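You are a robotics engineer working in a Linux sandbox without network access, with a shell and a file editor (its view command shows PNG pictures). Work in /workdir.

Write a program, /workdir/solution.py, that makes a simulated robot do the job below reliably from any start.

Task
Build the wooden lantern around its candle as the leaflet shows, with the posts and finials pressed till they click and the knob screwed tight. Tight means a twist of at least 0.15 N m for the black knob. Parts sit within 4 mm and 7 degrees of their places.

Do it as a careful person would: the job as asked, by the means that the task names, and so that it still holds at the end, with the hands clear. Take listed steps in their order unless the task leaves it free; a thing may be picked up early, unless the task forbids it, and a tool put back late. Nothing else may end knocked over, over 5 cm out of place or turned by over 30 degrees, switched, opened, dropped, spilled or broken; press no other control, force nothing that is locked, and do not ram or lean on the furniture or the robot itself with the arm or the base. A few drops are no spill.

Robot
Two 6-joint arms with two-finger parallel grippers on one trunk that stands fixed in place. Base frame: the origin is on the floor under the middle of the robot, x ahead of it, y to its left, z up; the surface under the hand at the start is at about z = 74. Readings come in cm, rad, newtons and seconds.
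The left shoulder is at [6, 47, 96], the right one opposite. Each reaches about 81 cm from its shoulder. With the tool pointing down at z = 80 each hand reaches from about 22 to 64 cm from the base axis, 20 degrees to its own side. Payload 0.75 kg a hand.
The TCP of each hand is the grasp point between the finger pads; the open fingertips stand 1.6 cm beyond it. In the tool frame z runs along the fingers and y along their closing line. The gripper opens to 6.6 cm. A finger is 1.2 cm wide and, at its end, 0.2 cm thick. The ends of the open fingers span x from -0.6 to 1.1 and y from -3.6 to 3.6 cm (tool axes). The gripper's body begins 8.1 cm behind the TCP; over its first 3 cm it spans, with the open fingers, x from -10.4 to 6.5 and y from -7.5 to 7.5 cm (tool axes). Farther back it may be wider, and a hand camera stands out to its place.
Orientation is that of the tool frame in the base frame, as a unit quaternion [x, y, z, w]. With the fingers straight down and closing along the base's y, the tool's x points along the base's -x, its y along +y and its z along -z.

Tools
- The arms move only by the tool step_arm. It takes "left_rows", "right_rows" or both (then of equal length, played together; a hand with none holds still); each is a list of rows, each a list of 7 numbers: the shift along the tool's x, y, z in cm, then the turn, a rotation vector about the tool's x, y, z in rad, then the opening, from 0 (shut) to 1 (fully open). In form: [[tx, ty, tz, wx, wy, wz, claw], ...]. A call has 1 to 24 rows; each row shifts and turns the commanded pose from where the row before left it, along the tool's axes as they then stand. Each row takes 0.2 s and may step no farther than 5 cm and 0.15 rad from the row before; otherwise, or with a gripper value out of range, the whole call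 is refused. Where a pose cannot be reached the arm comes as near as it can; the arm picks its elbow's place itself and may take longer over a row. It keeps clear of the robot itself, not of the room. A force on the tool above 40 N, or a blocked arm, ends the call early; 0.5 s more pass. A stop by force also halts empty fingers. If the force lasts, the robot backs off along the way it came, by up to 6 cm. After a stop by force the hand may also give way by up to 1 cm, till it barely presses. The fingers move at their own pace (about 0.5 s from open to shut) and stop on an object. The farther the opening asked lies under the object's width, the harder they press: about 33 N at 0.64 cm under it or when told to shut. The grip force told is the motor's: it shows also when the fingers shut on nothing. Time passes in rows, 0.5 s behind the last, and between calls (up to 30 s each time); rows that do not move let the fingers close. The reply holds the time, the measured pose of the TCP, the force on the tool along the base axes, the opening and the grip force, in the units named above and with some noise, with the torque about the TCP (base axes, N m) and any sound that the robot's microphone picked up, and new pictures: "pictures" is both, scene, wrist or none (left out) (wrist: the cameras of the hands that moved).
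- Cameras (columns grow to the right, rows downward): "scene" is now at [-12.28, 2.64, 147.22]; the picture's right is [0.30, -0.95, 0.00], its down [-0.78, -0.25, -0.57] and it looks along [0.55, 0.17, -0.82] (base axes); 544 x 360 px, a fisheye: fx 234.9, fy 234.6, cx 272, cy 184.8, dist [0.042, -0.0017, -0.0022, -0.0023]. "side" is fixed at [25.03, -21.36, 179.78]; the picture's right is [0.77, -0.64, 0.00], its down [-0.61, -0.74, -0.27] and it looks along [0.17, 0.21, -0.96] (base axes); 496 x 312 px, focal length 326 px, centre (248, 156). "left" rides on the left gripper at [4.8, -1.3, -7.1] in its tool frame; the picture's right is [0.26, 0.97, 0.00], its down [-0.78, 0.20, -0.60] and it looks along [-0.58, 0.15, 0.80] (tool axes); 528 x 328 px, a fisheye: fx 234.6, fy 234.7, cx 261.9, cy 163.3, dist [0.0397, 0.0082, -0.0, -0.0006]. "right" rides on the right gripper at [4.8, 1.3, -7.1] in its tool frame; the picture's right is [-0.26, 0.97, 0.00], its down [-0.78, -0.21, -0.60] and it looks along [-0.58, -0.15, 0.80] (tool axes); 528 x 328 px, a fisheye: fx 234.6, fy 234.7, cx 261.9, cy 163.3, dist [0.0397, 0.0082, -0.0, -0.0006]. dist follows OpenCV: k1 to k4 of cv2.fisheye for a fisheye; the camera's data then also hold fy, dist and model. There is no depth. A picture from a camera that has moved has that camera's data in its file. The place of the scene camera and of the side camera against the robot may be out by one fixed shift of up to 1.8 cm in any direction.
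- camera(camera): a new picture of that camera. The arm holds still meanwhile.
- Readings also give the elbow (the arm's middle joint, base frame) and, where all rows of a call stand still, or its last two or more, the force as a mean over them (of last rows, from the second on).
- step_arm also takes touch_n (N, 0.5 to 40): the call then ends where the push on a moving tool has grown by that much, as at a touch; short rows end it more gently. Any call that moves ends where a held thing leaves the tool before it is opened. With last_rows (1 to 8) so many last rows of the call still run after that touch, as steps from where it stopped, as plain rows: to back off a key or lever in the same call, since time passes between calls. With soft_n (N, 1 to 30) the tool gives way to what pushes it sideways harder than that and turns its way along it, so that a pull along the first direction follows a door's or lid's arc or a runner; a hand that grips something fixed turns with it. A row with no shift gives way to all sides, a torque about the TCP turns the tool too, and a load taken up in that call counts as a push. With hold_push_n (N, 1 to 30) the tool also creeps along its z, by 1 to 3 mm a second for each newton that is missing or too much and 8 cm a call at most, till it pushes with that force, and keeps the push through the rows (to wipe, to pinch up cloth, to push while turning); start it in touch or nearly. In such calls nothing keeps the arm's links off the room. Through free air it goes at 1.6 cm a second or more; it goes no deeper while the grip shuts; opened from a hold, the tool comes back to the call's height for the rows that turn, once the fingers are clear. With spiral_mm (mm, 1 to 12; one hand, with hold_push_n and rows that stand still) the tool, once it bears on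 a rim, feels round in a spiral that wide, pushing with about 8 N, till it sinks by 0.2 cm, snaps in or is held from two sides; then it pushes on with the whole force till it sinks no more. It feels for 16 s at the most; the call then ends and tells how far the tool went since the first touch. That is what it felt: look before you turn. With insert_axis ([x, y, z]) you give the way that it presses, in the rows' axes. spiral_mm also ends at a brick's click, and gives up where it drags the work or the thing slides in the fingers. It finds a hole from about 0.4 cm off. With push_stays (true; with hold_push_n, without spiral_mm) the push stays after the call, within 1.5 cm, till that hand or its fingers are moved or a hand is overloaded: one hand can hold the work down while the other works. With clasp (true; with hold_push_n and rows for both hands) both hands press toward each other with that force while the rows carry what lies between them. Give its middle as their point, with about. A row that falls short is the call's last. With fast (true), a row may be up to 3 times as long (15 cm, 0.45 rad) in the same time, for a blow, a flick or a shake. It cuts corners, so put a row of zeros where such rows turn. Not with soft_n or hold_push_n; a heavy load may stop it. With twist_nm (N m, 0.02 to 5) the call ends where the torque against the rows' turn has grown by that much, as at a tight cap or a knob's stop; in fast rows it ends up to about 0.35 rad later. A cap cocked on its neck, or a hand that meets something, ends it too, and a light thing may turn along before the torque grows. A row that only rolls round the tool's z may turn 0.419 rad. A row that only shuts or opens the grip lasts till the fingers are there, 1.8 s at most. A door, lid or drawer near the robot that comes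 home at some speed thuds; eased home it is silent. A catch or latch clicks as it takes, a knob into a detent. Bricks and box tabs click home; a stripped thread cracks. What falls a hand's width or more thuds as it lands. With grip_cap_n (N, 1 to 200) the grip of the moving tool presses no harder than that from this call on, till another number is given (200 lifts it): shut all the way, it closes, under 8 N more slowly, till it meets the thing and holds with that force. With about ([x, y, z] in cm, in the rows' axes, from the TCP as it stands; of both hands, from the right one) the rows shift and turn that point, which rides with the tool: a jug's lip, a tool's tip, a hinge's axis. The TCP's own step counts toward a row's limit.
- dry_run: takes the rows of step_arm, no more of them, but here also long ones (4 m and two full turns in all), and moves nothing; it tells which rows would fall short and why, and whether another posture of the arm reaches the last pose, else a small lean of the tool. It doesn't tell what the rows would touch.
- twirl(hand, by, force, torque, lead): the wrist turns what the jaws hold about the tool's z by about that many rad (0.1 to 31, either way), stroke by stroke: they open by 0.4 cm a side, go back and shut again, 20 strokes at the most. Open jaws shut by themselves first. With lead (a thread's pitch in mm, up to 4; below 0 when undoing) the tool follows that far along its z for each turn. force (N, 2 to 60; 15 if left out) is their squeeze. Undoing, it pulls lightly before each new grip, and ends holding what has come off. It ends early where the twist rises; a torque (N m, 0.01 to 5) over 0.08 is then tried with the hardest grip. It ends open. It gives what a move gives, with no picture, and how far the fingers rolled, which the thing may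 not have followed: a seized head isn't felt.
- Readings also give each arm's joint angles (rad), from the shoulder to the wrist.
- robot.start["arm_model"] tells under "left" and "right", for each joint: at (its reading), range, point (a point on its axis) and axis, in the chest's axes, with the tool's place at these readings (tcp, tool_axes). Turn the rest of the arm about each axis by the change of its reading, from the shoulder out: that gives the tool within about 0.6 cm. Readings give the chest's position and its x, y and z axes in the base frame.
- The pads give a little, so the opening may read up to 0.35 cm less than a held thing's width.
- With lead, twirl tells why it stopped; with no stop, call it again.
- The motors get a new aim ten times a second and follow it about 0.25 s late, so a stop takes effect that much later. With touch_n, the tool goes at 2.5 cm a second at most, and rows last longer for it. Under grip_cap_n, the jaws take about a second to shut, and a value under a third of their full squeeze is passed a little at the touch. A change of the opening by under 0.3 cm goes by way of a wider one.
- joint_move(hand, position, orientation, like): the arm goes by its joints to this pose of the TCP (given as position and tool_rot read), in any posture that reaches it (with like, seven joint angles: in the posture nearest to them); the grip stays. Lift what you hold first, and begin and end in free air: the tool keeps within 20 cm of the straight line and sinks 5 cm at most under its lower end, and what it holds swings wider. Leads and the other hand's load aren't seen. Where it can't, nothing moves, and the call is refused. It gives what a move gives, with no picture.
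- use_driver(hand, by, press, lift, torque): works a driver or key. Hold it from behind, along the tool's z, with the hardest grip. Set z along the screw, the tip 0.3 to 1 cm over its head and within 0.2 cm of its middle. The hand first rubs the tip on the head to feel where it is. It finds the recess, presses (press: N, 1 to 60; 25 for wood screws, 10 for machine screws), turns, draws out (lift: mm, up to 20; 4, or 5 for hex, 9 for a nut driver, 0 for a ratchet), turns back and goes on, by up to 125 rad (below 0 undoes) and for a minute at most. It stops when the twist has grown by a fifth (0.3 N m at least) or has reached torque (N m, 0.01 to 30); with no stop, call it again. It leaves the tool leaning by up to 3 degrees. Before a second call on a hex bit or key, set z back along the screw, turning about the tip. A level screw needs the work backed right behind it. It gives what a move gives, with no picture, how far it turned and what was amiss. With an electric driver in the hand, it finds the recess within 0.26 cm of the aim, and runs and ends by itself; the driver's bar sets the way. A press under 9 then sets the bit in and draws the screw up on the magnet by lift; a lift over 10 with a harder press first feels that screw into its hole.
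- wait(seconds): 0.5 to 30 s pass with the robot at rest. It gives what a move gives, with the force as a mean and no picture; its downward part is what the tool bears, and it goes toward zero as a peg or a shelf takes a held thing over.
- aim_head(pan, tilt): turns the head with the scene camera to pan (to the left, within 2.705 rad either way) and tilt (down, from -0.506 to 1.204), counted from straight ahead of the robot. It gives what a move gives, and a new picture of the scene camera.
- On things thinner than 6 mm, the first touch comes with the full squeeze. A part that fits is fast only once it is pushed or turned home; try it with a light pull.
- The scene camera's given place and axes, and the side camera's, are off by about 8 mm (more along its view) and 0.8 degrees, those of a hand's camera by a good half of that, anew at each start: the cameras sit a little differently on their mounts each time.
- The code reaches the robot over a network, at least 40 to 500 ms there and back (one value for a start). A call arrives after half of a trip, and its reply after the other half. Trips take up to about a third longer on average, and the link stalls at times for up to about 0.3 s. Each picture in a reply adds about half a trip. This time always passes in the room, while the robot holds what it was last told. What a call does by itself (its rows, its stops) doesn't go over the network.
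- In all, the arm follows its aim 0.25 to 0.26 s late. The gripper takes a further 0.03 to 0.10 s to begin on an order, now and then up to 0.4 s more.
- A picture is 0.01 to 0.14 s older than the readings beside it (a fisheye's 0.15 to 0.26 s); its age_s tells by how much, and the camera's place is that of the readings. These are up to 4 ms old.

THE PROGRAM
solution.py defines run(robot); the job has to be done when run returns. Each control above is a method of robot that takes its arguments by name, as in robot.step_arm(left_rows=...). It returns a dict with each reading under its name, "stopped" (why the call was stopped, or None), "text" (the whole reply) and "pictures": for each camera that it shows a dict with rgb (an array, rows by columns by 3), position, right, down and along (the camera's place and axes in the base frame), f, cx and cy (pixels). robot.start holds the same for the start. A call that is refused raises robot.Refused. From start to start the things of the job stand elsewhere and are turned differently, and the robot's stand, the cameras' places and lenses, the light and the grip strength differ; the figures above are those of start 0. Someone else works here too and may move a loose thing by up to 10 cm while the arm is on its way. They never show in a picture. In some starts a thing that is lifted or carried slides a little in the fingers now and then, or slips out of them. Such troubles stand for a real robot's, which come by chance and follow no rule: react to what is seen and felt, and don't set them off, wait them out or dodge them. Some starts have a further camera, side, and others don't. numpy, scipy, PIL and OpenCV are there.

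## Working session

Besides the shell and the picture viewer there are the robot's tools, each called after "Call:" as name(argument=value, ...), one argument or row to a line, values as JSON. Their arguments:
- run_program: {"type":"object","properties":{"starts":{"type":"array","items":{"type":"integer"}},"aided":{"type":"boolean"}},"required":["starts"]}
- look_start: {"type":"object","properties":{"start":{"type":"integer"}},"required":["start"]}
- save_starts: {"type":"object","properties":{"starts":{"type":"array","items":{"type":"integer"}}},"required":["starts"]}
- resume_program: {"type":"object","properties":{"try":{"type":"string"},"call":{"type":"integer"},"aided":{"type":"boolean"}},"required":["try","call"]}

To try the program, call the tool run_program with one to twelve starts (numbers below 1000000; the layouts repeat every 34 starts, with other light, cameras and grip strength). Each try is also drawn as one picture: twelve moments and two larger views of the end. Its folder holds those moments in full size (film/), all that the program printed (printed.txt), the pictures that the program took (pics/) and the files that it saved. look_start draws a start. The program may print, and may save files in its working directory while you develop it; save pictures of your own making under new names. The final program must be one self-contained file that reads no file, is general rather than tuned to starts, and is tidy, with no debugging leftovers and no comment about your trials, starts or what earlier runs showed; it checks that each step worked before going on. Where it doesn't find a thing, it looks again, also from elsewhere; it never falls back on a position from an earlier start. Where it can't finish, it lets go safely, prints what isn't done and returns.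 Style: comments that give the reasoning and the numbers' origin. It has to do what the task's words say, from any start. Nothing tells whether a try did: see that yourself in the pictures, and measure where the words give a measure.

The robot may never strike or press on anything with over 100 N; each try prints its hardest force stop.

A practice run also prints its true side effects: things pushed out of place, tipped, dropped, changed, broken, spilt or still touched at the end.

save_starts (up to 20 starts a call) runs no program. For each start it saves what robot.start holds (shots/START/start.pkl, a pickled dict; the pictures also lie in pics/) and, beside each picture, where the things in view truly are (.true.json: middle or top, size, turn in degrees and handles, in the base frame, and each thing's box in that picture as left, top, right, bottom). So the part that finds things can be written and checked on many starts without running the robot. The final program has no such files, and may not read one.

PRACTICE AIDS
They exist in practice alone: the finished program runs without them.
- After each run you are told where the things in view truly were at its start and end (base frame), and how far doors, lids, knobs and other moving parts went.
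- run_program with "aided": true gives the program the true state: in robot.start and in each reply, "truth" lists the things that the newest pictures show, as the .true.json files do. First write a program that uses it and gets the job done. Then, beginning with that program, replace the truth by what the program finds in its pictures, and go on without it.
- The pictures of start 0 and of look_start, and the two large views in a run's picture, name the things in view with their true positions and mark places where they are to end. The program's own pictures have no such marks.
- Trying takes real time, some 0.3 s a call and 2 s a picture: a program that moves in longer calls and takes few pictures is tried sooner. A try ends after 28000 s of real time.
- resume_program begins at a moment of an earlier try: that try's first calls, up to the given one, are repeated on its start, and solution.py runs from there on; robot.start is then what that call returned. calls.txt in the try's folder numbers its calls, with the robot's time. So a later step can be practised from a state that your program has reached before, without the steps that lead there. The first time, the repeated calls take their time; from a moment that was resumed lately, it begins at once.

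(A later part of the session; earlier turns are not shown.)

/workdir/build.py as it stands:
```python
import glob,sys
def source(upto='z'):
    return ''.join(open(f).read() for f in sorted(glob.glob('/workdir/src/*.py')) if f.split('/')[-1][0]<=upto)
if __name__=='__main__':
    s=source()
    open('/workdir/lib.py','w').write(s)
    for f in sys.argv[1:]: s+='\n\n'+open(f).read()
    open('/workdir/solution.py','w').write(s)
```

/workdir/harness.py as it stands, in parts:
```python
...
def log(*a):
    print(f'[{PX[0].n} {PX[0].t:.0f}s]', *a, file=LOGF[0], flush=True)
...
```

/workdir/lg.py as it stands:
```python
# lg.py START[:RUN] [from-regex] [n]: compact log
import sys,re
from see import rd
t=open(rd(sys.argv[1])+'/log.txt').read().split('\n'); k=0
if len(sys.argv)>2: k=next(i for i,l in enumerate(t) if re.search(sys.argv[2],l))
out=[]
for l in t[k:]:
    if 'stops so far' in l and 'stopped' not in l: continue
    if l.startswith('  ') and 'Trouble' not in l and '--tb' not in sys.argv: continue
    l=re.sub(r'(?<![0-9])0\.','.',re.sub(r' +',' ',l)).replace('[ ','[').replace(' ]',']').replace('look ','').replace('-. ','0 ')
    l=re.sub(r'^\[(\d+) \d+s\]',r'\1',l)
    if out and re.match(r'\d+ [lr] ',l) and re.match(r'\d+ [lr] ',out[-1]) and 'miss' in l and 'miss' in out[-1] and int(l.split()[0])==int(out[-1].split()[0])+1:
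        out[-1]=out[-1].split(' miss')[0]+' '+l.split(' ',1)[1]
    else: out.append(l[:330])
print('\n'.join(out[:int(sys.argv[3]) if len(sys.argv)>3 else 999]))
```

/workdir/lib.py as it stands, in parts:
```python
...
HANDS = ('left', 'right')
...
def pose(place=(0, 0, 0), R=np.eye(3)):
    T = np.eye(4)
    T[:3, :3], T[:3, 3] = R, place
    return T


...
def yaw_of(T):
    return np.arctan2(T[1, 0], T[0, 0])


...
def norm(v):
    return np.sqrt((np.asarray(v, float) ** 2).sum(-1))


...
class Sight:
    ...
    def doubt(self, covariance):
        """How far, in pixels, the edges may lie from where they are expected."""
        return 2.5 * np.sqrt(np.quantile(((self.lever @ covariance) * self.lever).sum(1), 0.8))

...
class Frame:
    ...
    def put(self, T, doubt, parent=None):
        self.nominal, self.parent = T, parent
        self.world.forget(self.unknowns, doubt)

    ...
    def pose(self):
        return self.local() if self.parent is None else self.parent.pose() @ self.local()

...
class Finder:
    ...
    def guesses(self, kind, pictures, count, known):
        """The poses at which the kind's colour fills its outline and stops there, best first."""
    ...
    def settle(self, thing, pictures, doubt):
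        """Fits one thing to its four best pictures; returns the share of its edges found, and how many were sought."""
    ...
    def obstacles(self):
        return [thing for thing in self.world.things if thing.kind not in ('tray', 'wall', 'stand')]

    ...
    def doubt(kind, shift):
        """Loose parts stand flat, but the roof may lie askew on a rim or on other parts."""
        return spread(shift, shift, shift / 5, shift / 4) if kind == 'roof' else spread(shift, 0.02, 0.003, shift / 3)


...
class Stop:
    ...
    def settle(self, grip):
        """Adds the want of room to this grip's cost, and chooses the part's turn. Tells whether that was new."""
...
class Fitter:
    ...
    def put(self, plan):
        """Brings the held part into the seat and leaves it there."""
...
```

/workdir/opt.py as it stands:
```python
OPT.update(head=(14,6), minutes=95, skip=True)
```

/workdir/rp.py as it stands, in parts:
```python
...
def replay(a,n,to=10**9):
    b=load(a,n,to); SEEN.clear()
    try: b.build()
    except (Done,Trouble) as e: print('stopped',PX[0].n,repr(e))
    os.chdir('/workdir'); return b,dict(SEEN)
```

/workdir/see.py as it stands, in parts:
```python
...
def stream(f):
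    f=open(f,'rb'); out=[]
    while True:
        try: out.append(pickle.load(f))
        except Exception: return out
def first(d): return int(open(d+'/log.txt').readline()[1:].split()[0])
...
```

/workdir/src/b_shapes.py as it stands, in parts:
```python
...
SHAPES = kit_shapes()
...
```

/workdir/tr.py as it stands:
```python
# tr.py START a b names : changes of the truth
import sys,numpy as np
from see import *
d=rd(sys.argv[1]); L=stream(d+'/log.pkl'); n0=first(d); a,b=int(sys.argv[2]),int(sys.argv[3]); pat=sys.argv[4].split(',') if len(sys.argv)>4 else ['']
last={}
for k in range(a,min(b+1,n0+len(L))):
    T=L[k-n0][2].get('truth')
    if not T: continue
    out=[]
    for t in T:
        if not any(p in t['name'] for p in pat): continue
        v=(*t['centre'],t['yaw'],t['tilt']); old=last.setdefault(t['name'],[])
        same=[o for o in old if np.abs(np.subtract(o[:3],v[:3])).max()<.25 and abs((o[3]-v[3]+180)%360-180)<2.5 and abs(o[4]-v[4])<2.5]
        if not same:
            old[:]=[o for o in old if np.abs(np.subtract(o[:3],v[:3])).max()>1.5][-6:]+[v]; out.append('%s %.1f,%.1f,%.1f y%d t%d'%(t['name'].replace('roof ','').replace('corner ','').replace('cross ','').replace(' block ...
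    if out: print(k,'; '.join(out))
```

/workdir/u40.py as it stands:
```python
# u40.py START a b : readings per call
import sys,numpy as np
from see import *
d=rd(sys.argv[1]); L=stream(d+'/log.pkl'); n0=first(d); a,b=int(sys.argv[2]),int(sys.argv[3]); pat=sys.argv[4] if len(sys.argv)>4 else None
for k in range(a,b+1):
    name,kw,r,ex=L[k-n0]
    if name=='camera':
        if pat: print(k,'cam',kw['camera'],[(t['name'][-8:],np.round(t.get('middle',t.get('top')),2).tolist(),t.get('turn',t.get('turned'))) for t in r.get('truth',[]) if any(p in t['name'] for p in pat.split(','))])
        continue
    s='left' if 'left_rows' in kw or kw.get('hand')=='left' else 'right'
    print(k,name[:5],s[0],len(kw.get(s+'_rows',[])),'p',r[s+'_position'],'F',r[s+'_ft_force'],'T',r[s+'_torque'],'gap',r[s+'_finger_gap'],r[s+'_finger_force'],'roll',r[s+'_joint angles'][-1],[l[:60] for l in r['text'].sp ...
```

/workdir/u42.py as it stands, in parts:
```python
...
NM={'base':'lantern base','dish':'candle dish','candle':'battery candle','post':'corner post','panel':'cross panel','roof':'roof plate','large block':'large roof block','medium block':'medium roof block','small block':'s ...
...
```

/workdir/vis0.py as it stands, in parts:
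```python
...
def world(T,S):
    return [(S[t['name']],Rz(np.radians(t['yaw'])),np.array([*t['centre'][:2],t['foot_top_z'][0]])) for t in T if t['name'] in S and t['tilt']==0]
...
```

```bash
cd /workdir; export OMP_NUM_THREADS=1; cat > u43.py <<'E'
# slides at the lift
import sys,glob; from see import *; from lib import *
from u42 import NM
E
sed -i 's/^for d in sorted(glob.glob(.runs\/%s_\*.%sys.argv\[1\])):/for d in sorted(glob.glob("runs\/%s_*"%sys.argv[1])) if __name__=="__main__" else ():/' u42.py; cat >> u43.py <<'E'
for d in sorted(sum((glob.glob('runs/%s_*'%a) for a in sys.argv[1:]),[])):
    L=stream(d+'/log.pkl'); out=[]; n0=first(d); was={s:None for s in HANDS}; prev=None; n=0
    for k,(name,kw,r,ex) in enumerate(L):
        if name=='camera' or not ex or not r.get('truth'): continue
        for s in HANDS:
            kind=ex[s][3]
            if kind and not was[s] and prev:
                n+=1; g=[]
                for rr in (prev,r):
                    c=[t for t in rr['truth'] if NM[kind] in t['name']]
                    if c:
                        t=min(c,key=lambda t:norm(np.array(t['centre'])-rr[s+'_position'])); g.append((t['centre'][2],rr[s+'_position'][2],t['tilt']))
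                if len(g)==2 and g[1][1]-g[0][1]>1.2:
                    dz=g[1][0]-g[0][0]-(g[1][1]-g[0][1])
                    if abs(dz)>.3: out.append('%d:%s#%d %.1f (up %.1f) t%d F%.0f gap %.2f'%(k+n0,kind[:4],n,dz,g[1][1]-g[0][1],g[1][2],r[s+'_finger_force'],r[s+'_finger_gap']))
            was[s]=kind
        prev=r
    print(d[-11:],n,' | '.join(out))
E
python u43.py 022 021 020
```

```text
020_start58 0 
020_start59 0 
020_start60 0 
020_start61 0 
020_start62 0 
020_start63 0 
020_start64 0 
020_start65 0 
020_start66 0 
020_start67 0 
021_start38 13 
021_start40 16 
021_start43 16 
021_start51 9 
021_start52 11 68:larg#2 -2.5 (up 2.5) t0 F20 gap 0.00
021_start55 10 
021_start60 17 616:medi#17 -0.3 (up 2.4) t0 F32 gap 4.36
021_start63 19 
021_start64 12 
021_start65 15 
021_start66 12 
021_start67 13 
022_start68 21 
022_start69 7 
022_start70 18 
022_start71 14 
022_start72 20 
022_start73 12 194:post#7 -1.0 (up 2.5) t1 F31 gap 1.93
022_start74 18 
022_start75 14 208:post#8 -1.2 (up 2.1) t2 F24 gap 1.90
022_start76 21 
022_start77 23 
022_start78 26 
022_start79 19 
```

```bash
cd /workdir; for s in 73 74; do python lg.py $s "^\[35 " 60 | awk '$1>=35 && $1<=68' | grep -v "sink" | cut -c1-190 | head -24; python tr.py $s 30 130 medium,large,base | cut -c1-120 | head -16; done; python lg.py 70 "^\[681 " 12 | cut -c1-190;  python tr.py 70 600 700 medium
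```

```text
35 r .96 
35 found 12 of 12 [('roo', 53.3, -19.4), ('can', 57.3, -34.4), ('med', 42.3, -3.2), ('lar', 29.4, -4.1), ('dis', 49.1, -35.3), ('fin', 37.3, -11.4), ('fin', 32.9, -11.3), ('kno', 29.2, 29.6)
35 ===== base cpu 19 min 3
35 plan large block right cost 7.2 tilt .0 open 6.6 lean .00 [29.41 -4.08 74.] -> [41.5 -23.42 74.5] q [.76 1.46 -.02 .9 .17] [.58 1.81 -.02 .73 -2.46]
38 r .87 larg 1.00/101 off [.06 .07 -10.85]
40 r .87 larg .95/105 off [.09 -.09 -2.38]
42 r .81 larg .91/99 off [-.07 -.06 -.09]
43 shut 5.68 200
45 r .87 larg .92/92 in 0,0,7
48 r .82 larg .70/92 miss 31,4,82/-1,17,-5 in 1,35,-16
54 r .92 larg .89/104 off [-.27 .02 -3.29]
54 left large block miss -13,-1,-1/0,-3,-5
54 plan medium block right cost 7.2 tilt .1 open 5.9 lean .00 [42.24 -3.23 74.] -> [44.5 -10.02 74.] q [.95 1.08 -.08 1.01 .63] [.84 1.3 .07 .92 -.79]
57 r .90 medi .94/82 off [-.08 .12 -10.84]
60 r .62 medi .00/86 off [-.05 -.11 -2.24]
60 X new Missing('the medium block is not where it was') < step move_base make_room transfer begin take approach
63 ===== base cpu 31 min 5
63 plan base left cost 3.0 tilt .7 open 2.1 lean .00 [55.5 1.1 74.] -> [32. 5. 74.] q [1.1 .87 -.72 .77 1.26] [.65 1.82 -1.2 .67 2.11]
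68 l .90 base 1.00/125 off [-.04 -.38 -10.56]
30 base 54.9,1.0,75.3 y11 t0; large 28.9,-4.3,74.6 y148 t0; medium 41.7,-3.4,74.6 y-158 t0
44 large 29.0,-4.3,77.0 y148 t0
46 large 40.7,-21.3,79.0 y-104 t3
47 large 41.3,-23.6,75.9 y-90 t2
49 large 40.9,-23.6,75.7 y-90 t1
50 large 40.9,-23.6,75.2 y-90 t1
59 medium 43.2,2.4,74.6 y-161 t0
77 base 39.1,4.0,75.3 y8 t0; medium 29.7,2.4,74.6 y-172 t0
78 base 31.7,5.0,75.3 y0 t0; medium 19.9,3.2,52.5 y26 t114
79 base 31.5,4.7,75.3 y-1 t0; medium 31.4,6.6,0.6 y71 t0
93 base 31.6,4.9,75.6 y-15 t0
94 base 31.6,4.8,75.3 y-15 t0
35 r .99 
35 found 12 of 12 [('roo', 60.6, -26.1), ('can', 50.7, -53.8), ('lar', 47.7, -26.9), ('med', 33.2, -13.1), ('kno', 36.8, 20.3), ('dis', 48.9, -44.2), ('fin', 60.6, -41.7), ('fin', 29.7, -21.
35 ===== base cpu 19 min 3
35 plan medium block right cost 7.0 tilt .0 open 5.9 lean .00 [33.24 -13.05 74.] -> [41.5 -34.97 74.5] q [.63 1.73 .02 .81 1.77] [.49 1.99 .02 .69 -.66]
37 r .94 medi .98/81 off [-.21 -.26 -10.98]
40 r .62 medi .00/85 off [.22 .04 -2.28]
40 X new Missing('the medium block is not where it was') < step move_base make_room transfer begin take approach
43 ===== base cpu 27 min 4
43 plan knob left cost 10.7 tilt .0 open 4.3 lean .00 [36.8 20.29 74.5] -> [35.5 1.09 74.] q [.53 1.87 -.02 .77 2.48] [.92 1.12 -.02 1.14 -.95]
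47 l .95 knob .82/42 off [.12 .05 -11.]
50 l .94 knob .90/42 off [-.14 -.07 -2.14]
52 l .91 knob .95/41 off [-.04 -.04 .04]
53 shut 2.88 200
55 l .93 knob .95/22 in -1,-3,-2
58 l .78 knob .95/22 miss -30,4,88/0,0,0 in -1,-5,-8
65 l .90 knob .90/41 off [-.08 .05 -3.38]
65 left knob miss 22,-29,0/0,0,0
65 plan knob right cost 6.2 tilt .1 open 4.3 lean .00 [35.72 .8 74.] -> [40. -31.9 74.5] q [.93 1.1 0 1.04 .29] [.5 1.95 -.08 .79 2.42]
30 base 47.7,-7.6,75.3 y-20 t0; large 47.1,-26.4,75.1 y55 t0; medium 32.6,-12.6,74.6 y-138 t0
39 medium 31.2,-7.3,74.6 y-146 t0
98 base 36.8,-4.3,75.4 y-7 t0; medium 24.2,-9.9,9.1 y-136 t82
99 base 35.5,-3.8,75.4 y-5 t0; medium 22.6,-20.2,0.6 y39 t180
681 l .90 larg .97/57 
681 left large block miss -2,0,-1/-1,-4,0
681 ===== medium block cpu 271 min 53
681 plan medium block right cost 1.9 tilt -.4 open 5.9 lean .00 [35.02 -47.53 74.02] -> [35.8 3.62 91.75] q [.54 1.99 .02 1.01 .07] [.6 1.17 .27 1.06 2.49]
684 r .90 medi .96/81 off [-.12 .11 -11.16]
687 r .49 medi .00/68 off [.08 .08 -2.4]
687 X new Missing('the medium block is not where it was') < step add transfer begin take approach
690 ===== medium block cpu 274 min 54
692 r .80 
692 found 1 of 1 [('med', 32.0, -53.1)]
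692 plan medium block right cost 1.9 tilt -.4 open 5.9 lean .00 [31.95 -53.06 74.01] -> [35.79 3.62 91.75] q [.5 2.09 -.01 .96 .01] [.6 1.17 .27 1.06 2.49]
694 r .95 medi .98/81 off [-.06 -.04 -10.7]
600 medium 34.9,-47.8,74.6 y176 t0
686 medium 31.9,-53.4,74.6 y170 t0
```

```bash
cd /workdir; python lg.py 70 "^\[789 " 64 | cut -c1-150 | awk 'NR<42'; python tr.py 70 789 900 bead,plate | cut -c1-120 | head -20; python lg.py 72 "^\[883 " 26 | cut -c1-170;  python tr.py 72 883 956 bead,knob | cut -c1-120 | head
```

```text
789 l .88 smal .45/35 
789 left small block miss -1,-1,-12/0,-1,13
789 ===== bead cpu 321 min 65
790 head
790 plan bead left cost 1.9 tilt -.5 open 3.8 lean .00 [32.43 12.98 74.03] -> [35.77 3.61 94.16] q [.56 1.99 -1. .55 -1.27] [.32 1.56 .28 .84 2.39]
796 l .94 bead .89/48 off [. -.02 -11.02]
799 l .89 bead .90/72 off [-.1 .05 -2.25]
801 l .80 bead .88/72 off [-.01 .06 .12]
802 shut 2.28 200
804 l .92 bead .92/50 in 6,-13,-3
808 l .95 bead .83/48 r .89 bead .91/5 miss -8,11,384/-1,-1,0 in 7,-16,2
810 hover 0 miss 10,8,282/3,-3,0 aim -1,-1
811 l .93 bead .85/48 r .87 bead 1.00/4 miss 11,8,284/-2,-11,0 in 9,-16,10
813 hover 1 miss 0,4,293/-5,-1,0 aim -1,-1
814 l .94 bead .83/48 r .89 bead 1.00/4 miss 2,6,292/-5,-3,0 in 8,-15,12
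816 sink .54 up -.00 miss 10,6,232/6,-3,0
817 sink .70 up .11 miss 12,8,173/5,-3,0
818 sink 1.00 up .13 miss 8,5,76/4,-3,0
819 sink .82 up .42 miss 17,-5,22/-1,-6,0
820 l .95 bead .93/44 r .86 bead .72/4 miss 13,0,26/-6,-6,0 in 9,-17,15
822 hover 0 miss 6,-4,65/-2,3,0 aim 0,0
823 l .94 bead .91/46 r .87 bead .59/4 miss 6,-2,68/-4,3,0 in 10,-19,15
825 sink .58 up .25 miss 13,-5,25/-3,-5,0
826 l .94 bead .88/43 r .86 bead .71/4 miss 10,-1,31/-6,-3,0 in 11,-23,15
828 hover 1 miss -5,5,45/0,0,0 aim -5,0
829 l .93 bead .88/43 r .85 bead .26/5 miss -2,4,46/0,4,0 in 12,-26,11
831 sink .46 up .32 miss 7,-3,33/-1,-3,0
832 l .94 bead .90/42 r .86 bead .65/5 miss 3,1,36/-1,-3,0 in 13,-28,11
834 hover 2 miss 2,-1,48/1,-3,0 aim -5,0
835 l .94 bead .91/47 r .87 bead .56/4 miss 4,1,52/0,-9,0 in 15,-31,15
837 sink .49 up .37 miss 9,-8,37/-6,-15,0
838 l .94 bead .93/41 r .87 bead .59/4 miss 4,0,39/-4,-9,0 in 15,-33,8
840 hover 3 miss -4,2,43/6,-4,0 aim -10,0
841 l .94 bead .91/45 r .85 bead .40/5 miss 2,4,45/10,-1,0 in 15,-36,4
843 hover 4 miss -2,2,49/-2,0,0 aim -10,0
844 l .93 bead .93/44 r .84 bead .45/4 miss -2,3,47/0,3,0 in 14,-35,1
846 sink .44 up .40 miss 6,-6,40/-5,-2,0
847 l .94 bead .91/43 r .86 bead .59/4 miss 0,2,41/-1,3,0 in 14,-35,-7
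849 hover 5 miss -2,4,41/4,1,0 aim -7,2
850 l .94 bead .91/44 r .88 bead .47/4 miss -1,3,42/4,2,0 in 14,-35,-8
852 sink .46 up .39 miss 5,-1,39/2,-3,0
789 plate 35.8,3.2,92.9 y89 t0; bead 32.5,12.5,74.9 y45 t0
803 bead 32.4,12.6,77.4 y43 t0
805 bead 33.4,17.1,88.4 y-35 t29
806 bead 40.4,22.6,106.1 y-159 t6
807 bead 35.7,3.2,98.6 y116 t0
810 bead 35.9,3.2,97.6 y116 t1
816 bead 35.9,3.2,97.1 y116 t1
817 bead 35.9,3.2,96.5 y116 t1
818 bead 35.9,3.2,95.5 y116 t1
819 bead 35.9,3.1,95.0 y115 t0
822 bead 35.9,3.1,95.4 y115 t1
825 bead 35.9,3.0,95.0 y115 t0
870 plate 35.9,2.9,92.9 y89 t0
879 bead 36.0,2.9,95.2 y118 t0
883 l .92 smal .84/45 
883 left small block miss 0,-1,-4/-1,-1,3
883 ===== bead cpu 468 min 82
884 head
884 plan bead left cost 6.4 tilt -.6 open 3.8 lean .00 [39.81 28.66 74.52] -> [41.28 -7.96 94.14] q [.84 1.42 -.23 1.42 -.3] [.72 .94 -.27 .9 -2.68]
889 l .91 bead .85/49 off [-.35 -.49 -11.17]
892 l 1.00 bead 1.00/72 off [-.32 .12 -2.37]
894 l .98 bead 1.00/72 off [-.22 -.13 -1.]
896 l .72 bead .67/72 off [-.18 -.12 -1.02]
898 l .99 bead 1.00/72 off [-.22 -.12 -1.]
899 shut 1.82 200
899 X new Trouble('the fingers closed to 1.82 cm on the bead') < step add transfer begin take
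903 ===== bead cpu 480 min 84
904 head
904 plan bead left cost 4.8 tilt -.6 open 3.8 lean .00 [39.82 28.76 74.51] -> [41.28 -7.96 94.14] q [.84 1.42 -.23 1.43 -.29] [.72 .95 -.27 .9 -2.68]
907 l .93 bead .87/50 off [-.8 -.18 -10.74]
910 l 1.00 bead 1.00/72 off [.06 -.25 -1.92]
912 l .98 bead .99/72 off [.08 .19 .48]
914 l .94 bead .94/72 off [.03 -.19 -.01]
916 l .97 bead .97/72 off [. .19 -.09]
917 shut 2.77 200
917 X new Trouble('the fingers closed to 2.77 cm on the bead') < step add transfer begin take
921 ===== bead cpu 488 min 86
922 head
922 plan bead left cost 3.7 tilt .7 open 3.8 lean .00 [39.53 28.94 74.51] -> [41.28 -7.96 94.14] q [.77 1.62 .5 1.28 -2.58] [.64 1.12 -.07 .66 .08]
925 l .87 bead .81/41 off [-.05 -.43 -11.29]
883 bead 39.6,28.2,75.4 y33 t0
899 bead 39.4,28.6,75.4 y34 t0
900 bead 39.1,28.6,75.4 y35 t0
936 bead 39.4,29.4,75.4 y33 t0
950 bead 39.3,29.1,75.4 y35 t0
```

```bash
cd /workdir; python see.py 72 889 898 907 916 925 884 --sc=1.0 --cols=3; python u40.py 72 891 899 | cut -c1-140;  python u40.py 72 911 917 | cut -c1-140; python - <<'E'
from see import *
L=stream('runs/022_start72/log.pkl')
print([(t['name'],t['centre'],t['yaw'],t['tilt']) for k in (10,889) for t in L[k][2]['truth'] if 'bead' in t['name'] or 'tray' in t['name'] or 'rack' in t['name'] or 'knob' in t['name'] or 'fini' in t['name']])
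E
```

```text
891 step_ l 9 p [41.98, 28.14, 77.96] F [8.2, -2.7, -3.4] T [0.11, 0.14, -0.08] gap 3.8 0.0 roll 0.312 
893 step_ l 6 p [41.12, 27.9, 76.85] F [11.7, -2.3, 13.9] T [0.38, 0.18, -0.23] gap 3.78 0.2 roll 0.312 
895 step_ l 4 p [41.07, 27.91, 76.84] F [12.2, -5.6, 16.3] T [0.32, 0.24, -0.14] gap 3.74 0.0 roll 0.311 
897 step_ l 4 p [41.03, 27.92, 76.86] F [8.4, -1.6, 21.0] T [0.38, -0.04, -0.09] gap 3.75 0.1 roll 0.311 
899 step_ l 2 p [40.98, 28.36, 76.85] F [8.8, -0.3, 22.6] T [0.22, 0.32, -0.09] gap 1.82 21.3 roll 0.305 
911 step_ l 5 p [39.53, 28.51, 75.79] F [-0.2, 1.1, 3.2] T [-0.04, 0.15, 0.02] gap 3.81 0.0 roll 0.288 
913 step_ l 3 p [39.86, 28.14, 76.17] F [0.9, -0.1, -4.3] T [0.02, -0.06, -0.01] gap 3.81 0.0 roll 0.298 
915 step_ l 3 p [39.95, 28.5, 76.2] F [8.7, -3.4, -5.3] T [-0.05, 0.22, -0.01] gap 3.81 0.2 roll 0.284 
917 step_ l 2 p [39.97, 28.56, 76.27] F [4.5, -2.0, -4.9] T [-0.07, 0.23, 0.07] gap 2.77 22.1 roll 0.288 
[('white bead', [40.2, 28.3, 75.4], 34.0, 0), ('white bead', [39.6, 28.2, 75.4], 33.0, 0)]
```

View /workdir/v/a.png

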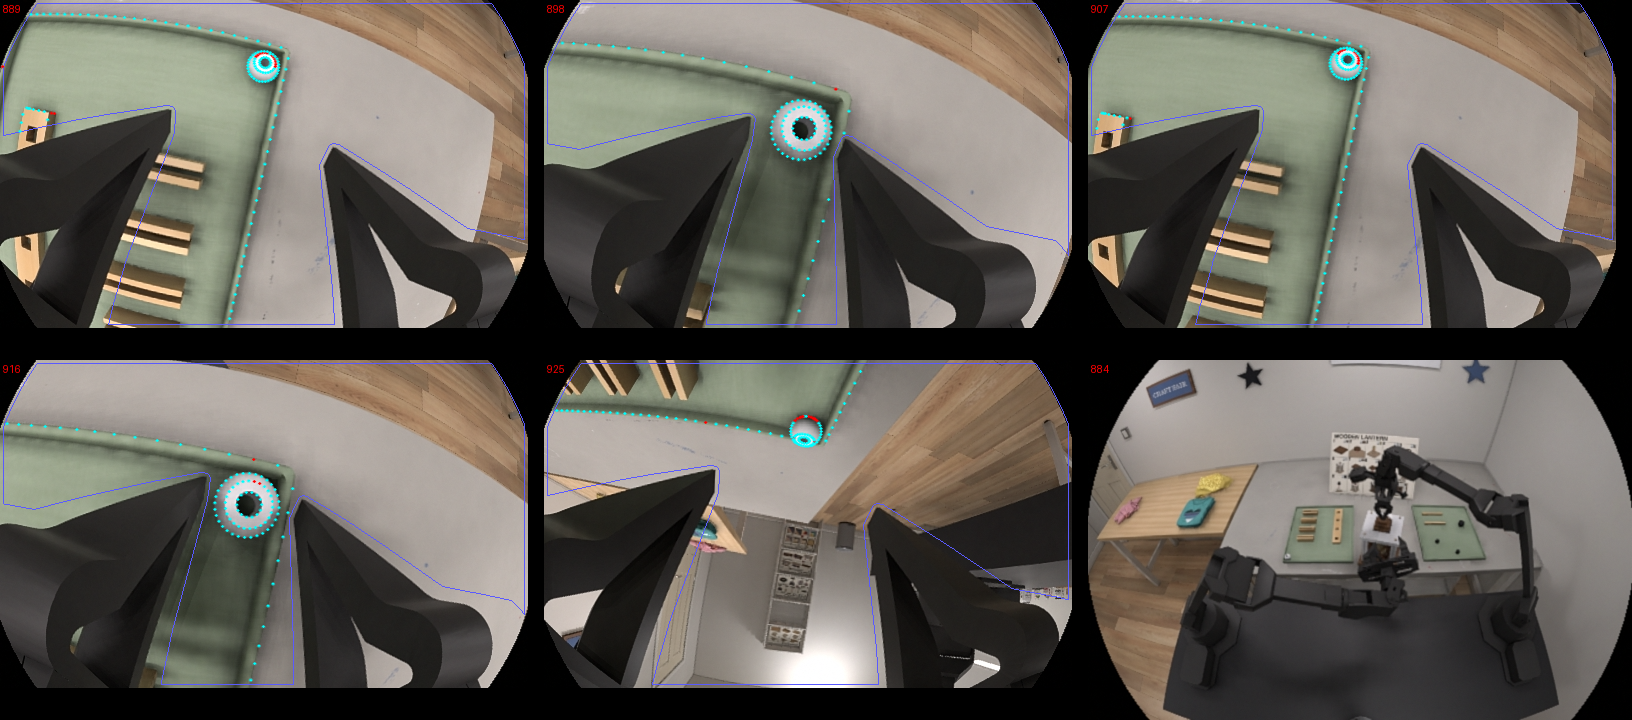

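```bash
cd /workdir; cat src/d_finding.py; python lg.py 71 "^\[901 " 22 | cut -c1-150 | tr '\n' '|'; python - <<'E'
from see import *
L=stream('runs/022_start71/log.pkl')
print([k for k in range(0,1030) if L[k][0]=='camera' and any('large' in t['name'] for t in L[k][2]['truth'])])
E
```

```text
# ---------------------------------------------------------------- finding things

LOOSE = ['dish', 'candle', 'roof', *BLOCK_WIDTHS, 'bead', 'knob'] + ['finial'] * 4   # the parts that have no rack


def box_corners(middle, half):
    return middle + half * np.array(list(itertools.product((-1, 1), repeat=3)))


class Finder:
    """Finds things in pictures whose poses are known: by colour in a view from above, then by edges."""
    # For each kind: its colour, the height at which it is widest, that width, and whether it is round.
    LOOKS = {'tray': (GREEN, 1.0, TRAY_SIZE, False), 'base': (BROWN, 1.6, (14.5, 14.5), False),
             'roof': (WHITE, 2.8, (13.2, 13.2), False), 'candle': (CREAM, 5.0, (4.4, 4.4), True),
             'dish': (BROWN, 1.3, (5.8, 5.8), True), 'bead': (WHITE, 1.9, (2.1, 2.1), True),
             'knob': (BLACK, 1.8, (3.0, 3.0), True), 'finial': (BLACK, 1.2, (1.8, 1.8), True),
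             **{name: (BROWN, 1.1, (wide, wide), False) for name, wide in BLOCK_WIDTHS.items()}}
    AREA = np.array([[14.0, -78.0], [92.0, 70.0]])   # all of the table that either arm can reach
    GLIMPSE = 0.02   # the weight of the faintest view that counts in full; one from 30 cm above has 1

    def __init__(self, world):
        self.world = world
        self.probe = Thing(world, None, pose(), np.zeros(6))   # stands in for a guess while it is tested
        self.front = None   # the table's front edge, as x = front[0] + front[1] * y

    def floor_at(self, place):
        """The height of what a thing would stand on here."""
        for tray in self.world.of('tray'):
            if (abs(carry(inverse(tray.pose()), place)[:2]) < np.array(TRAY_SIZE) / 2).all():
                return TABLE + TRAY_FLOOR
        return TABLE

    def on_table(self, places, margin=0.0):
        return places[..., 0] > self.front[0] + self.front[1] * places[..., 1] + margin

    def from_above(self, pictures, colour, height, cell, known=()):
        """The colour on a level plane and how well each cell was seen, leaving out what known things hide."""
        x, y = (np.arange(low, high, cell) for low, high in self.AREA.T)
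        grid = np.stack(np.meshgrid(x, y, [TABLE + height], indexing='ij'), -1)[:, :, 0]
        total, weight = np.zeros(grid.shape[:2], np.float32), np.zeros(grid.shape[:2], np.float32)
        coarse = grid[::4, ::4]   # the projection is smooth, so every fourth cell is enough
        index = np.mgrid[:len(x), :len(y)].astype(np.float32) / 4
        for picture in pictures:
            free = picture.free.copy()
            for thing in known:
                for block in thing.shape.blocks:
                    picture.blot(free, carry(thing.pose(), box_corners(*block)), 1)
            way = picture.T[:3, 3] - coarse
            sharpness = np.maximum(way[..., 2], 0) ** 4 / norm(way) ** 6 * 30 ** 2   # near and steep counts most
            maps = np.dstack([picture.pixels(coarse), sharpness]).astype(np.float32)
            u, v, sharpness = cv2.split(cv2.remap(maps, index[1], index[0], cv2.INTER_LINEAR, borderMode=cv2.BORDER_REPLICATE))
            seen = sharpness * cv2.remap(free, u, v, cv2.INTER_NEAREST)
            total += seen * cv2.remap(picture.paint[colour], u, v, cv2.INTER_LINEAR) / 255
            weight += seen
        return grid, total / (weight + 1e-6), weight

    def find_front_edge(self, pictures):
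        """The table begins where the brown floor and the robot's black stand end."""
        grid, brown, weight = self.from_above(pictures, BROWN, 0, 0.5)
        seen = ramp(weight, 0, self.GLIMPSE)
        off = (brown + self.from_above(pictures, BLACK, 0, 0.5)[1] > 0.5) * seen
        on = seen - off
        split = (np.cumsum(off - 1.5 * on, 0)[:70]).argmax(0)
        columns = np.flatnonzero((abs(grid[0, :, 1]) < 45) & (split > 0) & (seen[split + 3, np.arange(len(split))] > 0.9))
        x, y = grid[split[columns], columns, 0] + 0.25, grid[0, columns, 1]
        lines = [(np.median(x - slope * y), slope) for slope in np.arange(-0.3, 0.3, 0.01)]
        self.front = min(lines, key=lambda line: np.minimum(abs(x - line[0] - line[1] * y), 1.5).sum())

    def find_leaflet(self, picture):
        """The leaflet is the one leaning sheet that is full of print and has plain wall around it."""
        light = picture.tones[..., 0].astype(np.float32)
        printed = cv2.morphologyEx(light, cv2.MORPH_BLACKHAT, np.ones((7, 7))) > 0.15 * cv2.dilate(light, np.ones((7, 7)))
        printed = cv2.blur(cv2.morphologyEx(printed.astype(np.float32), cv2.MORPH_CLOSE, np.ones((9, 9))), (3, 3))
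        wide, high = SHAPES['leaflet'].half[1], SHAPES['leaflet'].height
        sheet = [(0, y, z) for y in np.linspace(2 - wide, wide - 2, 10) for z in np.linspace(2, high - 2, 8)]
        around = [(0, y, z) for y in (-wide - 0.5, wide + 0.5) for z in np.linspace(8, high, 10)]
        around += [(0, y, high + 1) for y in np.linspace(-wide, wide, 12)]
        places = np.mgrid[52:84:0.7, -25:25:0.7, TABLE:TABLE + 1].reshape(3, -1).T
        options = []
        for yaw in np.arange(-0.3, 0.31, 0.05):
            R = about_z(yaw) @ about_y(LEAFLET_LEAN)
            inside, outside = (picture.sample(printed, picture.pixels(places[:, None] + np.array(points) @ R.T)).mean(1)
                               for points in (sheet, around))
            options.append(((inside - outside).max(), pose(places[(inside - outside).argmax()], R)))
        return self.world.add('leaflet', max(options, key=lambda option: option[0])[1], spread(1.0, 0.01, 0.01, 0.04))

    def guesses(self, kind, pictures, count, known):
        """The poses at which the kind's colour fills its outline and stops there, best first."""
        colour, height, size, is_round = self.LOOKS[kind]
        cell = max(0.25, size[0] / 24)
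        grid, paint, weight = self.from_above(pictures, colour, height, cell, known)
        seen, band = ramp(weight, 0, self.GLIMPSE), max(0.7, size[0] / 10)
        half = int((norm(size) / 2 + band) / cell) + 1
        cells = np.mgrid[-half:half + 1, -half:half + 1].transpose(1, 2, 0) * cell
        yaws = [0] if is_round else np.radians(np.arange(-30, 31, 5) if kind == 'tray' else np.arange(-45, 45, 10))
        scores = []
        for yaw in yaws:
            beyond = norm(cells) - size[0] / 2 if is_round else (abs(cells @ about_z(yaw)[:2, :2]) - np.array(size) / 2).max(-1)
            means = []
            for kernel, doubt in (((beyond < 0) & (beyond > -2 * band), 0.25), ((beyond > 0) & (beyond < band), 0.05)):
                kernel = (kernel / kernel.sum()).astype(np.float32)
                means.append(cv2.filter2D(paint * seen, -1, kernel) / (cv2.filter2D(seen, -1, kernel) * (1 - doubt) + doubt))
            scores.append(means[0] - means[1])
        best = np.max(scores, 0)
        if self.front is not None:
            best *= self.on_table(grid)
        found = []
        for _ in range(count):
            i, j = np.unravel_index(best.argmax(), best.shape)
            if best[i, j] < 0.2:
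                break
            place = grid[i, j] * [1, 1, 0]
            floor = TABLE if kind in ('tray', 'base') else TABLE + 1.4 if kind == 'roof' else self.floor_at(place)
            found.append((float(best[i, j]), upright(place + floor * UP, yaws[np.argmax([score[i, j] for score in scores])])))
            best[norm(grid[..., :2] - place[:2]) < 0.7 * size[1]] = 0
        return found

    def settle(self, thing, pictures, doubt):
        """Fits one thing to its four best pictures; returns the share of its edges found, and how many were sought."""
        start, prior, middle = thing.pose(), np.diag(np.asarray(doubt, float) ** -2), thing.middle()
        others = [(other.shape, other.pose()) for other in self.world.things if other is not thing]
        sights = []
        for picture in sorted(pictures, key=lambda picture: norm(picture.T[:3, 3] - middle)):
            if len(sights) < 4 and picture.has(picture.free, picture.pixels(middle)):
                sights += [sight for sight in [Sight(picture, thing, start, others)] if sight.count >= 10]
        for reach in (16, 12, 8, 5, 3.5, 2.5)[2 * (thing.shape.height < 5):] if sights else ():
            for sight in sights:
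                sight.project(thing.pose())
                sight.search(reach)
            to_middle = np.block([[np.eye(3), skew(thing.pose()[:3, 3] - thing.middle())], [np.zeros((3, 3)), np.eye(3)]])
            H, g = (sum(terms) for terms in zip(*(sight.evidence() for sight in sights)))
            step = np.linalg.solve(to_middle.T @ H @ to_middle + prior, to_middle.T @ g + prior @ step_to(start, thing.pose()))
            thing.put(nudged(thing.pose(), step), doubt)
        return agreement(sights), sum(sight.worth.sum() for sight in sights)

    def obstacles(self):
        return [thing for thing in self.world.things if thing.kind not in ('tray', 'wall', 'stand')]

    def coverage(self, pictures):
        """Places all over the table, and how well the pictures show what may lie there."""
        grid, _, weight = self.from_above(pictures, BLACK, 1.0, 1.5, self.obstacles())
        return grid, weight

    def find(self, kinds, pictures):
        """Adds to the world those of the kinds that show in the pictures, the clearest first."""
        kinds, found = list(kinds), []
        for group in (('roof', 'candle'), tuple(self.LOOKS)):   # tall things hide small ones
            options, known = [], self.obstacles()
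            for kind in sorted(set(kinds) & set(group)):
                self.probe.kind, self.probe.shape = kind, SHAPES[kind]
                for score, T in self.guesses(kind, pictures, kinds.count(kind) + 3, known):
                    self.probe.put(T, self.doubt(kind, 0.6))
                    share, worth = self.settle(self.probe, pictures, self.doubt(kind, 0.6))
                    options.append((share * worth / (worth + 4) + 0.5 * score, kind, self.probe.pose()))
            for merit, kind, T in sorted(options, key=lambda option: -option[0]):
                taken = any(norm(T[:2, 3] - thing.pose()[:2, 3]) < 0.8 * max(thing.shape.half[0], SHAPES[kind].half[0])
                            for thing in self.world.of('base', *LOOSE) if thing.kind != 'roof' and thing.parent is None)
                if merit > 0.7 and kind in kinds and not taken:
                    found.append(self.world.add(kind, T, self.doubt(kind, 0.25)))
                    kinds.remove(kind)
        return found

    @staticmethod
    def doubt(kind, shift):
        """Loose parts stand flat, but the roof may lie askew on a rim or on other parts."""
        return spread(shift, shift, shift / 5, shift / 4) if kind == 'roof' else spread(shift, 0.02, 0.003, shift / 3)
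901 l .92 roof .90/171 |901 left roof miss 4,1,4/1,-7,0|901 ===== large block cpu 335 min 74|903 r .73 roof .00/0 |903 found 0 of 1 []|907 l .81 roof .94/32 |907 found 0 of 1 []|909 l .74 roof .00/0 |909 found 0 of 1 []|911 r .92 roof .00/0 |911 found 0 of 1 []|913 l .86 roof .00/0 |913 found 0 of 1 []|915 r .86 roof .00/0 |915 found 0 of 1 []|918 l .84 roof .93/52 |918 found 0 of 1 []|920 l .94 roof .89/48 |920 found 0 of 1 []|922 r .89 roof .00/0 |922 found 0 of 1 []|925 l .87 roof .00/0 |[27, 29, 31, 39, 55, 58, 61, 63, 66, 70, 77, 80, 83, 85, 88, 91, 98, 101, 104, 106, 108, 116, 120, 903, 907, 909, 913, 915, 918, 922, 925, 927, 929, 931, 933, 935, 937, 939, 942, 944, 947, 950, 954, 957, 959, 961, 964, 966, 968, 970, 972, 976, 978, 981, 985, 987, 989, 991, 993, 996, 998, 1001, 1003, 1006, 1008, 1011, 1014, 1017, 1019, 1022, 1024, 1026, 1028]
```

```bash
cd /workdir; python see.py 71 903 911 915 922 --raw --sc=.9 --cols=2; python - <<'E'
from see import *
L=stream('runs/022_start71/log.pkl')
for k in (903,911,915,922): print(k, L[k-1][2]['right_position'], [(t['centre'],t['tilt']) for t in L[k][2]['truth'] if 'large' in t['name']])
E
```

```text
903 [41.84, -46.38, 88.95] [([40.0, -47.4, 74.6], 0)]
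911 [62.76, -33.49, 89.1] []
915 [73.33, -52.19, 87.85] [([40.0, -47.4, 74.6], 0)]
922 [49.71, -25.44, 88.87] [([40.0, -47.4, 74.6], 0)]
```

View /workdir/v/a.png

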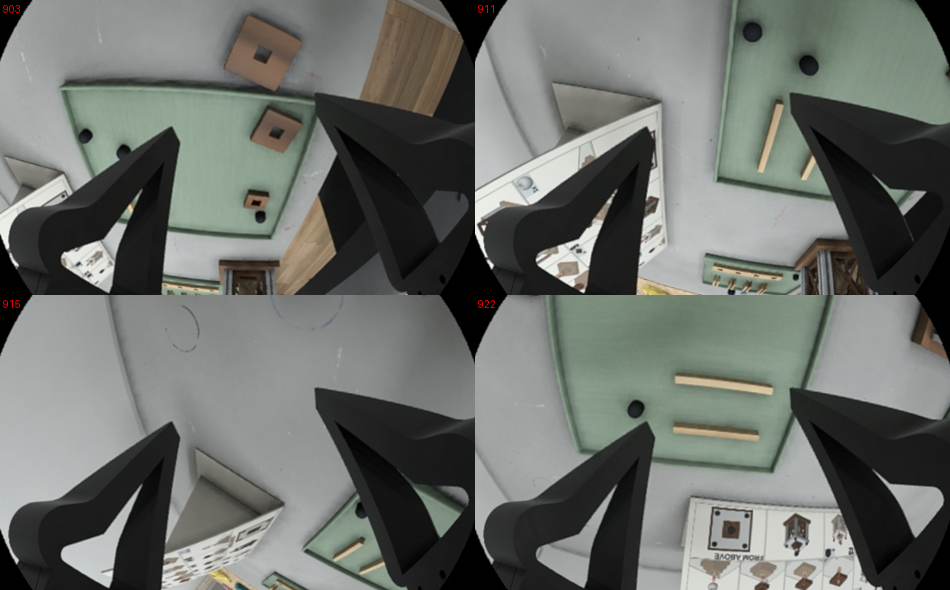

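```bash
cd /workdir; export OMP_NUM_THREADS=1; grep found runs/022_start71/log.txt | head -8 | cut -c1-420; cat > u44.py <<'E'
from rp import *
b,S=replay('71',901,903)
f=b.bench.finder; p=S[903]
print([(t.kind,t.pose()[:3,3].round(1)) for t in b.world.things if t.parent is None], f.front)
for score,T in f.guesses('large block',[p],4,f.obstacles()):
    f.probe.kind,f.probe.shape='large block',SHAPES['large block']; f.probe.put(T,f.doubt('large block',.6))
    print(score,T[:3,3],yaw_of(T),f.settle(f.probe,[p],f.doubt('large block',.6)),f.probe.pose()[:3,3])
E
python u44.py
```

```text
[39 101s] found 11 of 12 [('roo', 37.3, -42.7), ('can', 65.8, -29.7), ('kno', 34.0, 4.3), ('fin', 55.2, -34.2), ('fin', 34.3, -3.8), ('fin', 34.8, -23.0), ('fin', 61.0, -36.4), ('sma', 36.2, -27.2), ('dis', 59.3, -51.7), ('med', 38.9, -48.4), ('bea', 46.5, 49.4)]
[42 118s] found 0 of 1 []
[45 127s] found 0 of 1 []
[48 139s] found 0 of 1 []
[52 158s] found 0 of 1 []
[55 170s] found 0 of 1 []
[903 1744s] found 0 of 1 []
[907 1760s] found 0 of 1 []
stopped 903 Done('end')
[('stand', array([0., 0., 0.])), ('tray', array([47.7, 28.3, 74. ])), ('tray', array([ 47.2, -29.8,  74.1])), ('base', array([33.7,  4.1, 74.1])), ('leaflet', array([79.3, -3.3, 74. ])), ('wall', array([ 46. , -70.4,  74. ])), ('knob', array([52.1, 46.7, 74. ])), ('finial', array([ 55.2, -34.3,  74.5])), ('finial', array([37.1, 19.6, 74.5])), ('finial', array([ 35. , -23. ,  74.5])), ('finial', array([ 61. , -36.4,  74.5])), ('small block', array([ 36.3, -27.2,  74.5])), ('medium block', array([ 38.8, -48.6,  74. ])), ('bead', array([46.8, 49.6, 74. ]))] (26.084999999999994, 0.010000000000000286)
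0.6791630983352661 [ 38.5 -47.5  74. ] -0.2617993877991494 (0.990356543756588, 96.45123073240494) [ 38.43 -47.72  74.  ]
0.5174365043640137 [ 35.5  -39.25  74.5 ] -0.6108652381980153 (0.15005548562682394, 66.16069562230713) [ 35.51 -39.26  74.5 ]
0.28212064504623413 [ 26. -23.  74.] 0.6108652381980153 (0.3088357001780603, 54.25853439399558) [ 26.25 -22.62  74.  ]
0.2256571352481842 [ 34.25 -46.5   74.  ] -0.2617993877991494 (0.14489696863627805, 84.62066915120282) [ 34.11 -46.29  74.  ]
```

```bash
cd /workdir; python lg.py 79 "^\[540 " 400 | awk '$1>=552 && $1<=574' | cut -c1-150;  python tr.py 79 480 880 plate,base,bead | cut -c1-120 | head -40;  python lg.py 79 "^\[708 " 60 | cut -c1-170 | head -40; python - <<'E'
from see import *
L=stream('runs/022_start79/log.pkl')
print([(t['name'][-5:],t['foot_top_z'],t['tilt']) for t in L[573][2]['truth']])
E
```

```text
553 r .88 roof .92/47 in -3,-16,3
556 r .89 roof .83/47 l .86 roof .92/128 miss 4,-16,183/-9,3,3 in -5,-22,3
558 hover 0 miss -6,-13,101/-4,4,-4 aim 0,0
559 r .90 roof .85/46 l .91 roof .93/128 miss -5,-14,101/-4,4,-4 in -6,-22,3
561 hover 1 miss 3,-3,111/3,-5,-2 aim 0,0
562 r .90 roof .85/46 l .90 roof .94/128 miss 3,-2,110/3,-6,-2 in -6,-22,3
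564 sink .54 up .01 miss -13,1,55/-2,2,4
565 sink .70 up .27 miss -12,14,10/4,0,4
566 sink .04 up .30 miss -12,13,10/4,0,4
567 r .90 roof .85/46 l .92 roof .93/127 miss -4,10,11/0,-5,-1 in -4,-23,7
572 r .90 roof .90/128 
573 l .92 roof .91/164 
573 left roof miss 0,3,10/-1,-4,-7
573 ===== large block cpu 180 min 37
573 plan large block right cost 1.6 tilt .3 open 6.6 lean .00 [46.34 -38.35 74.53] -> [30.94 3.72 90.55] q [.64 1.71 -.3 .97 2.41] [.58 1.19 .15 1.08 
480 base 30.6,3.6,75.3 y179 t0; plate 58.6,-46.9,79.0 y-103 t9; bead 51.9,43.6,74.9 y101 t0
552 plate 58.6,-46.9,81.4 y-103 t9
554 plate 48.0,-10.1,93.8 y21 t12
555 plate 30.8,3.5,94.6 y89 t1
558 plate 30.7,3.5,93.8 y89 t1
564 plate 30.6,3.6,93.3 y89 t0
565 plate 30.6,3.7,92.9 y89 t0
732 bead 52.1,43.5,77.5 y100 t0
734 bead 30.7,3.7,100.3 y114 t1
735 bead 30.7,3.7,98.9 y114 t1
738 bead 30.8,3.8,97.7 y114 t1
742 bead 30.7,3.7,96.9 y114 t1
743 bead 30.8,3.6,96.6 y114 t0
744 bead 30.8,3.7,95.6 y114 t0
745 bead 30.8,3.6,95.0 y114 t0
748 bead 30.7,3.6,95.3 y113 t1
754 bead 30.7,3.4,95.0 y113 t1
757 bead 30.7,3.5,95.3 y103 t1
763 bead 30.7,3.4,95.0 y103 t0
769 plate 30.7,3.4,92.9 y89 t0
772 bead 30.8,3.3,95.3 y104 t0
775 bead 30.8,3.3,95.0 y104 t0
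778 bead 30.8,3.2,95.3 y104 t0
787 plate 30.8,3.1,93.0 y89 t1
790 bead 30.9,2.9,95.2 y104 t1
799 plate 30.9,2.8,93.1 y89 t1
801 base 30.9,3.3,75.5 y178 t1
802 bead 31.0,2.6,95.3 y107 t1
820 plate 31.0,2.4,93.2 y88 t2; bead 31.1,2.3,95.4 y109 t1
826 base 31.0,3.0,75.6 y179 t2; bead 31.2,2.0,95.4 y110 t2
829 plate 31.1,2.1,93.2 y89 t3
832 plate 31.0,1.8,93.2 y90 t3; bead 31.0,1.7,95.4 y111 t2
834 base 30.8,2.5,75.6 y-178 t2
836 plate 30.9,1.5,93.2 y93 t3; bead 31.0,1.3,95.5 y113 t2
838 base 30.6,2.1,75.6 y-176 t2; bead 30.9,1.4,95.2 y113 t2
839 plate 30.9,1.2,93.3 y95 t4; bead 31.0,1.0,95.6 y114 t3
842 plate 30.8,0.9,93.3 y96 t4
843 base 30.4,1.7,75.7 y-173 t2; bead 30.9,0.7,95.6 y116 t3
845 bead 30.9,0.8,95.3 y116 t3
846 base 30.4,1.4,75.7 y-171 t3; plate 30.8,0.6,93.4 y99 t4; bead 31.0,0.4,95.5 y117 t4
708 l .92 smal .90/47 
708 left small block miss 4,2,-2/-1,-2,-2
708 ===== bead cpu 230 min 47
709 head
709 plan bead left cost 1.2 tilt -.1 open 3.8 lean .00 [52.51 43.27 74.01] -> [31.04 3.75 94.17] q [.69 1.59 -.06 .87 -1.54] [.46 1.26 .13 1.35 2.58]
714 l .74 bead .40/48 off [.08 -.05 -10.88]
714 X new Missing('the bead is not where it was') < step add transfer begin take approach
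717 ===== bead cpu 241 min 49
718 head
720 l .94 
720 found 1 of 1 [('bea', 52.3, 43.6)]
720 plan bead left cost .6 tilt .2 open 3.8 lean .00 [52.3 43.56 74.] -> [31.05 3.75 94.17] q [.69 1.61 -.19 .88 1.73] [.4 1.36 .01 1.2 .3]
725 l .89 bead .84/46 off [0 .01 -11.1]
728 l .84 bead .81/70 off [-.05 -.14 -2.04]
730 l .93 bead .86/71 off [-.01 .04 .01]
731 shut 2.31 200
733 l .84 bead .93/55 in 5,-12,-4
736 l .78 bead .94/53 r .92 bead .82/7 miss 3,5,404/6,-1,0 in 7,-14,-1
738 hover 0 miss 10,14,287/4,1,0 aim -1,0
739 hover 1 miss 2,0,280/2,-1,0 aim -1,0
740 l .76 bead .93/54 r .91 bead .63/7 miss 0,3,282/6,-1,0 in 9,-15,2
742 sink .57 up -.28 miss -2,9,205/5,-4,0
743 sink .70 up .07 miss 5,4,170/1,-6,0
744 sink 1.00 up .13 miss 5,4,76/-1,-7,0
745 sink .82 up .35 miss 9,3,15/-4,-8,0
746 l .84 bead .93/41 r .90 bead .75/4 miss 5,8,21/7,-7,0 in 13,-21,11
748 hover 0 miss -9,-1,41/-3,-3,0 aim 0,0
749 l .84 bead .95/43 r .84 bead .23/5 miss 6,13,56/-7,-1,0 in 14,-22,12
751 hover 1 miss -1,4,54/2,2,0 aim 0,0
752 l .74 bead .94/49 r .86 bead .67/6 miss 0,7,53/7,4,0 in 16,-24,15
754 sink .38 up .31 miss 6,0,30/5,3,0
755 l .77 bead .91/44 r .86 bead .61/6 miss 1,5,30/7,4,0 in 17,-26,16
757 hover 2 miss 1,2,54/2,3,0 aim -1,-3
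758 l .85 bead .96/47 r .87 bead .61/6 miss 2,9,48/5,3,0 in 23,-25,20
760 hover 3 miss 2,4,57/2,0,0 aim -1,-3
761 l .82 bead .96/48 r .86 bead .72/6 miss 3,7,57/9,1,0 in 24,-25,26
763 sink .41 up .25 miss 6,-1,24/8,0,0
764 l .77 bead .95/42 r .85 bead .69/6 miss 3,5,28/7,-1,0 in 26,-28,25
766 hover 4 miss 1,-1,30/-1,2,0 aim 1,-2
767 l .80 bead .91/42 r .85 bead .59/6 miss -1,3,28/8,3,0 in 28,-28,34
[(' base', [74.0, 76.7], 0), (' dish', [76.0, 77.5], 0), ('andle', [76.8, 85.7], 0), ('panel', [76.0, 88.8], 0), ('panel', [76.0, 88.8], 0), ('panel', [76.0, 88.8], 0), ('panel', [76.0, 88.8], 0), ('plate', [89.0, 96.8], 0), ('block', [74.5, 75.7], 0), ('block', [74.0, 75.2], 0), ('block', [74.5, 75.7], 0), (' bead', [74.0, 75.8], 0), (' post', [74.8, 89.8], 0), (' post', [74.8, 89.8], 0), (' post', [74.8, 89.8], 0), (' post', [74.8, 89.8], 0)]
```

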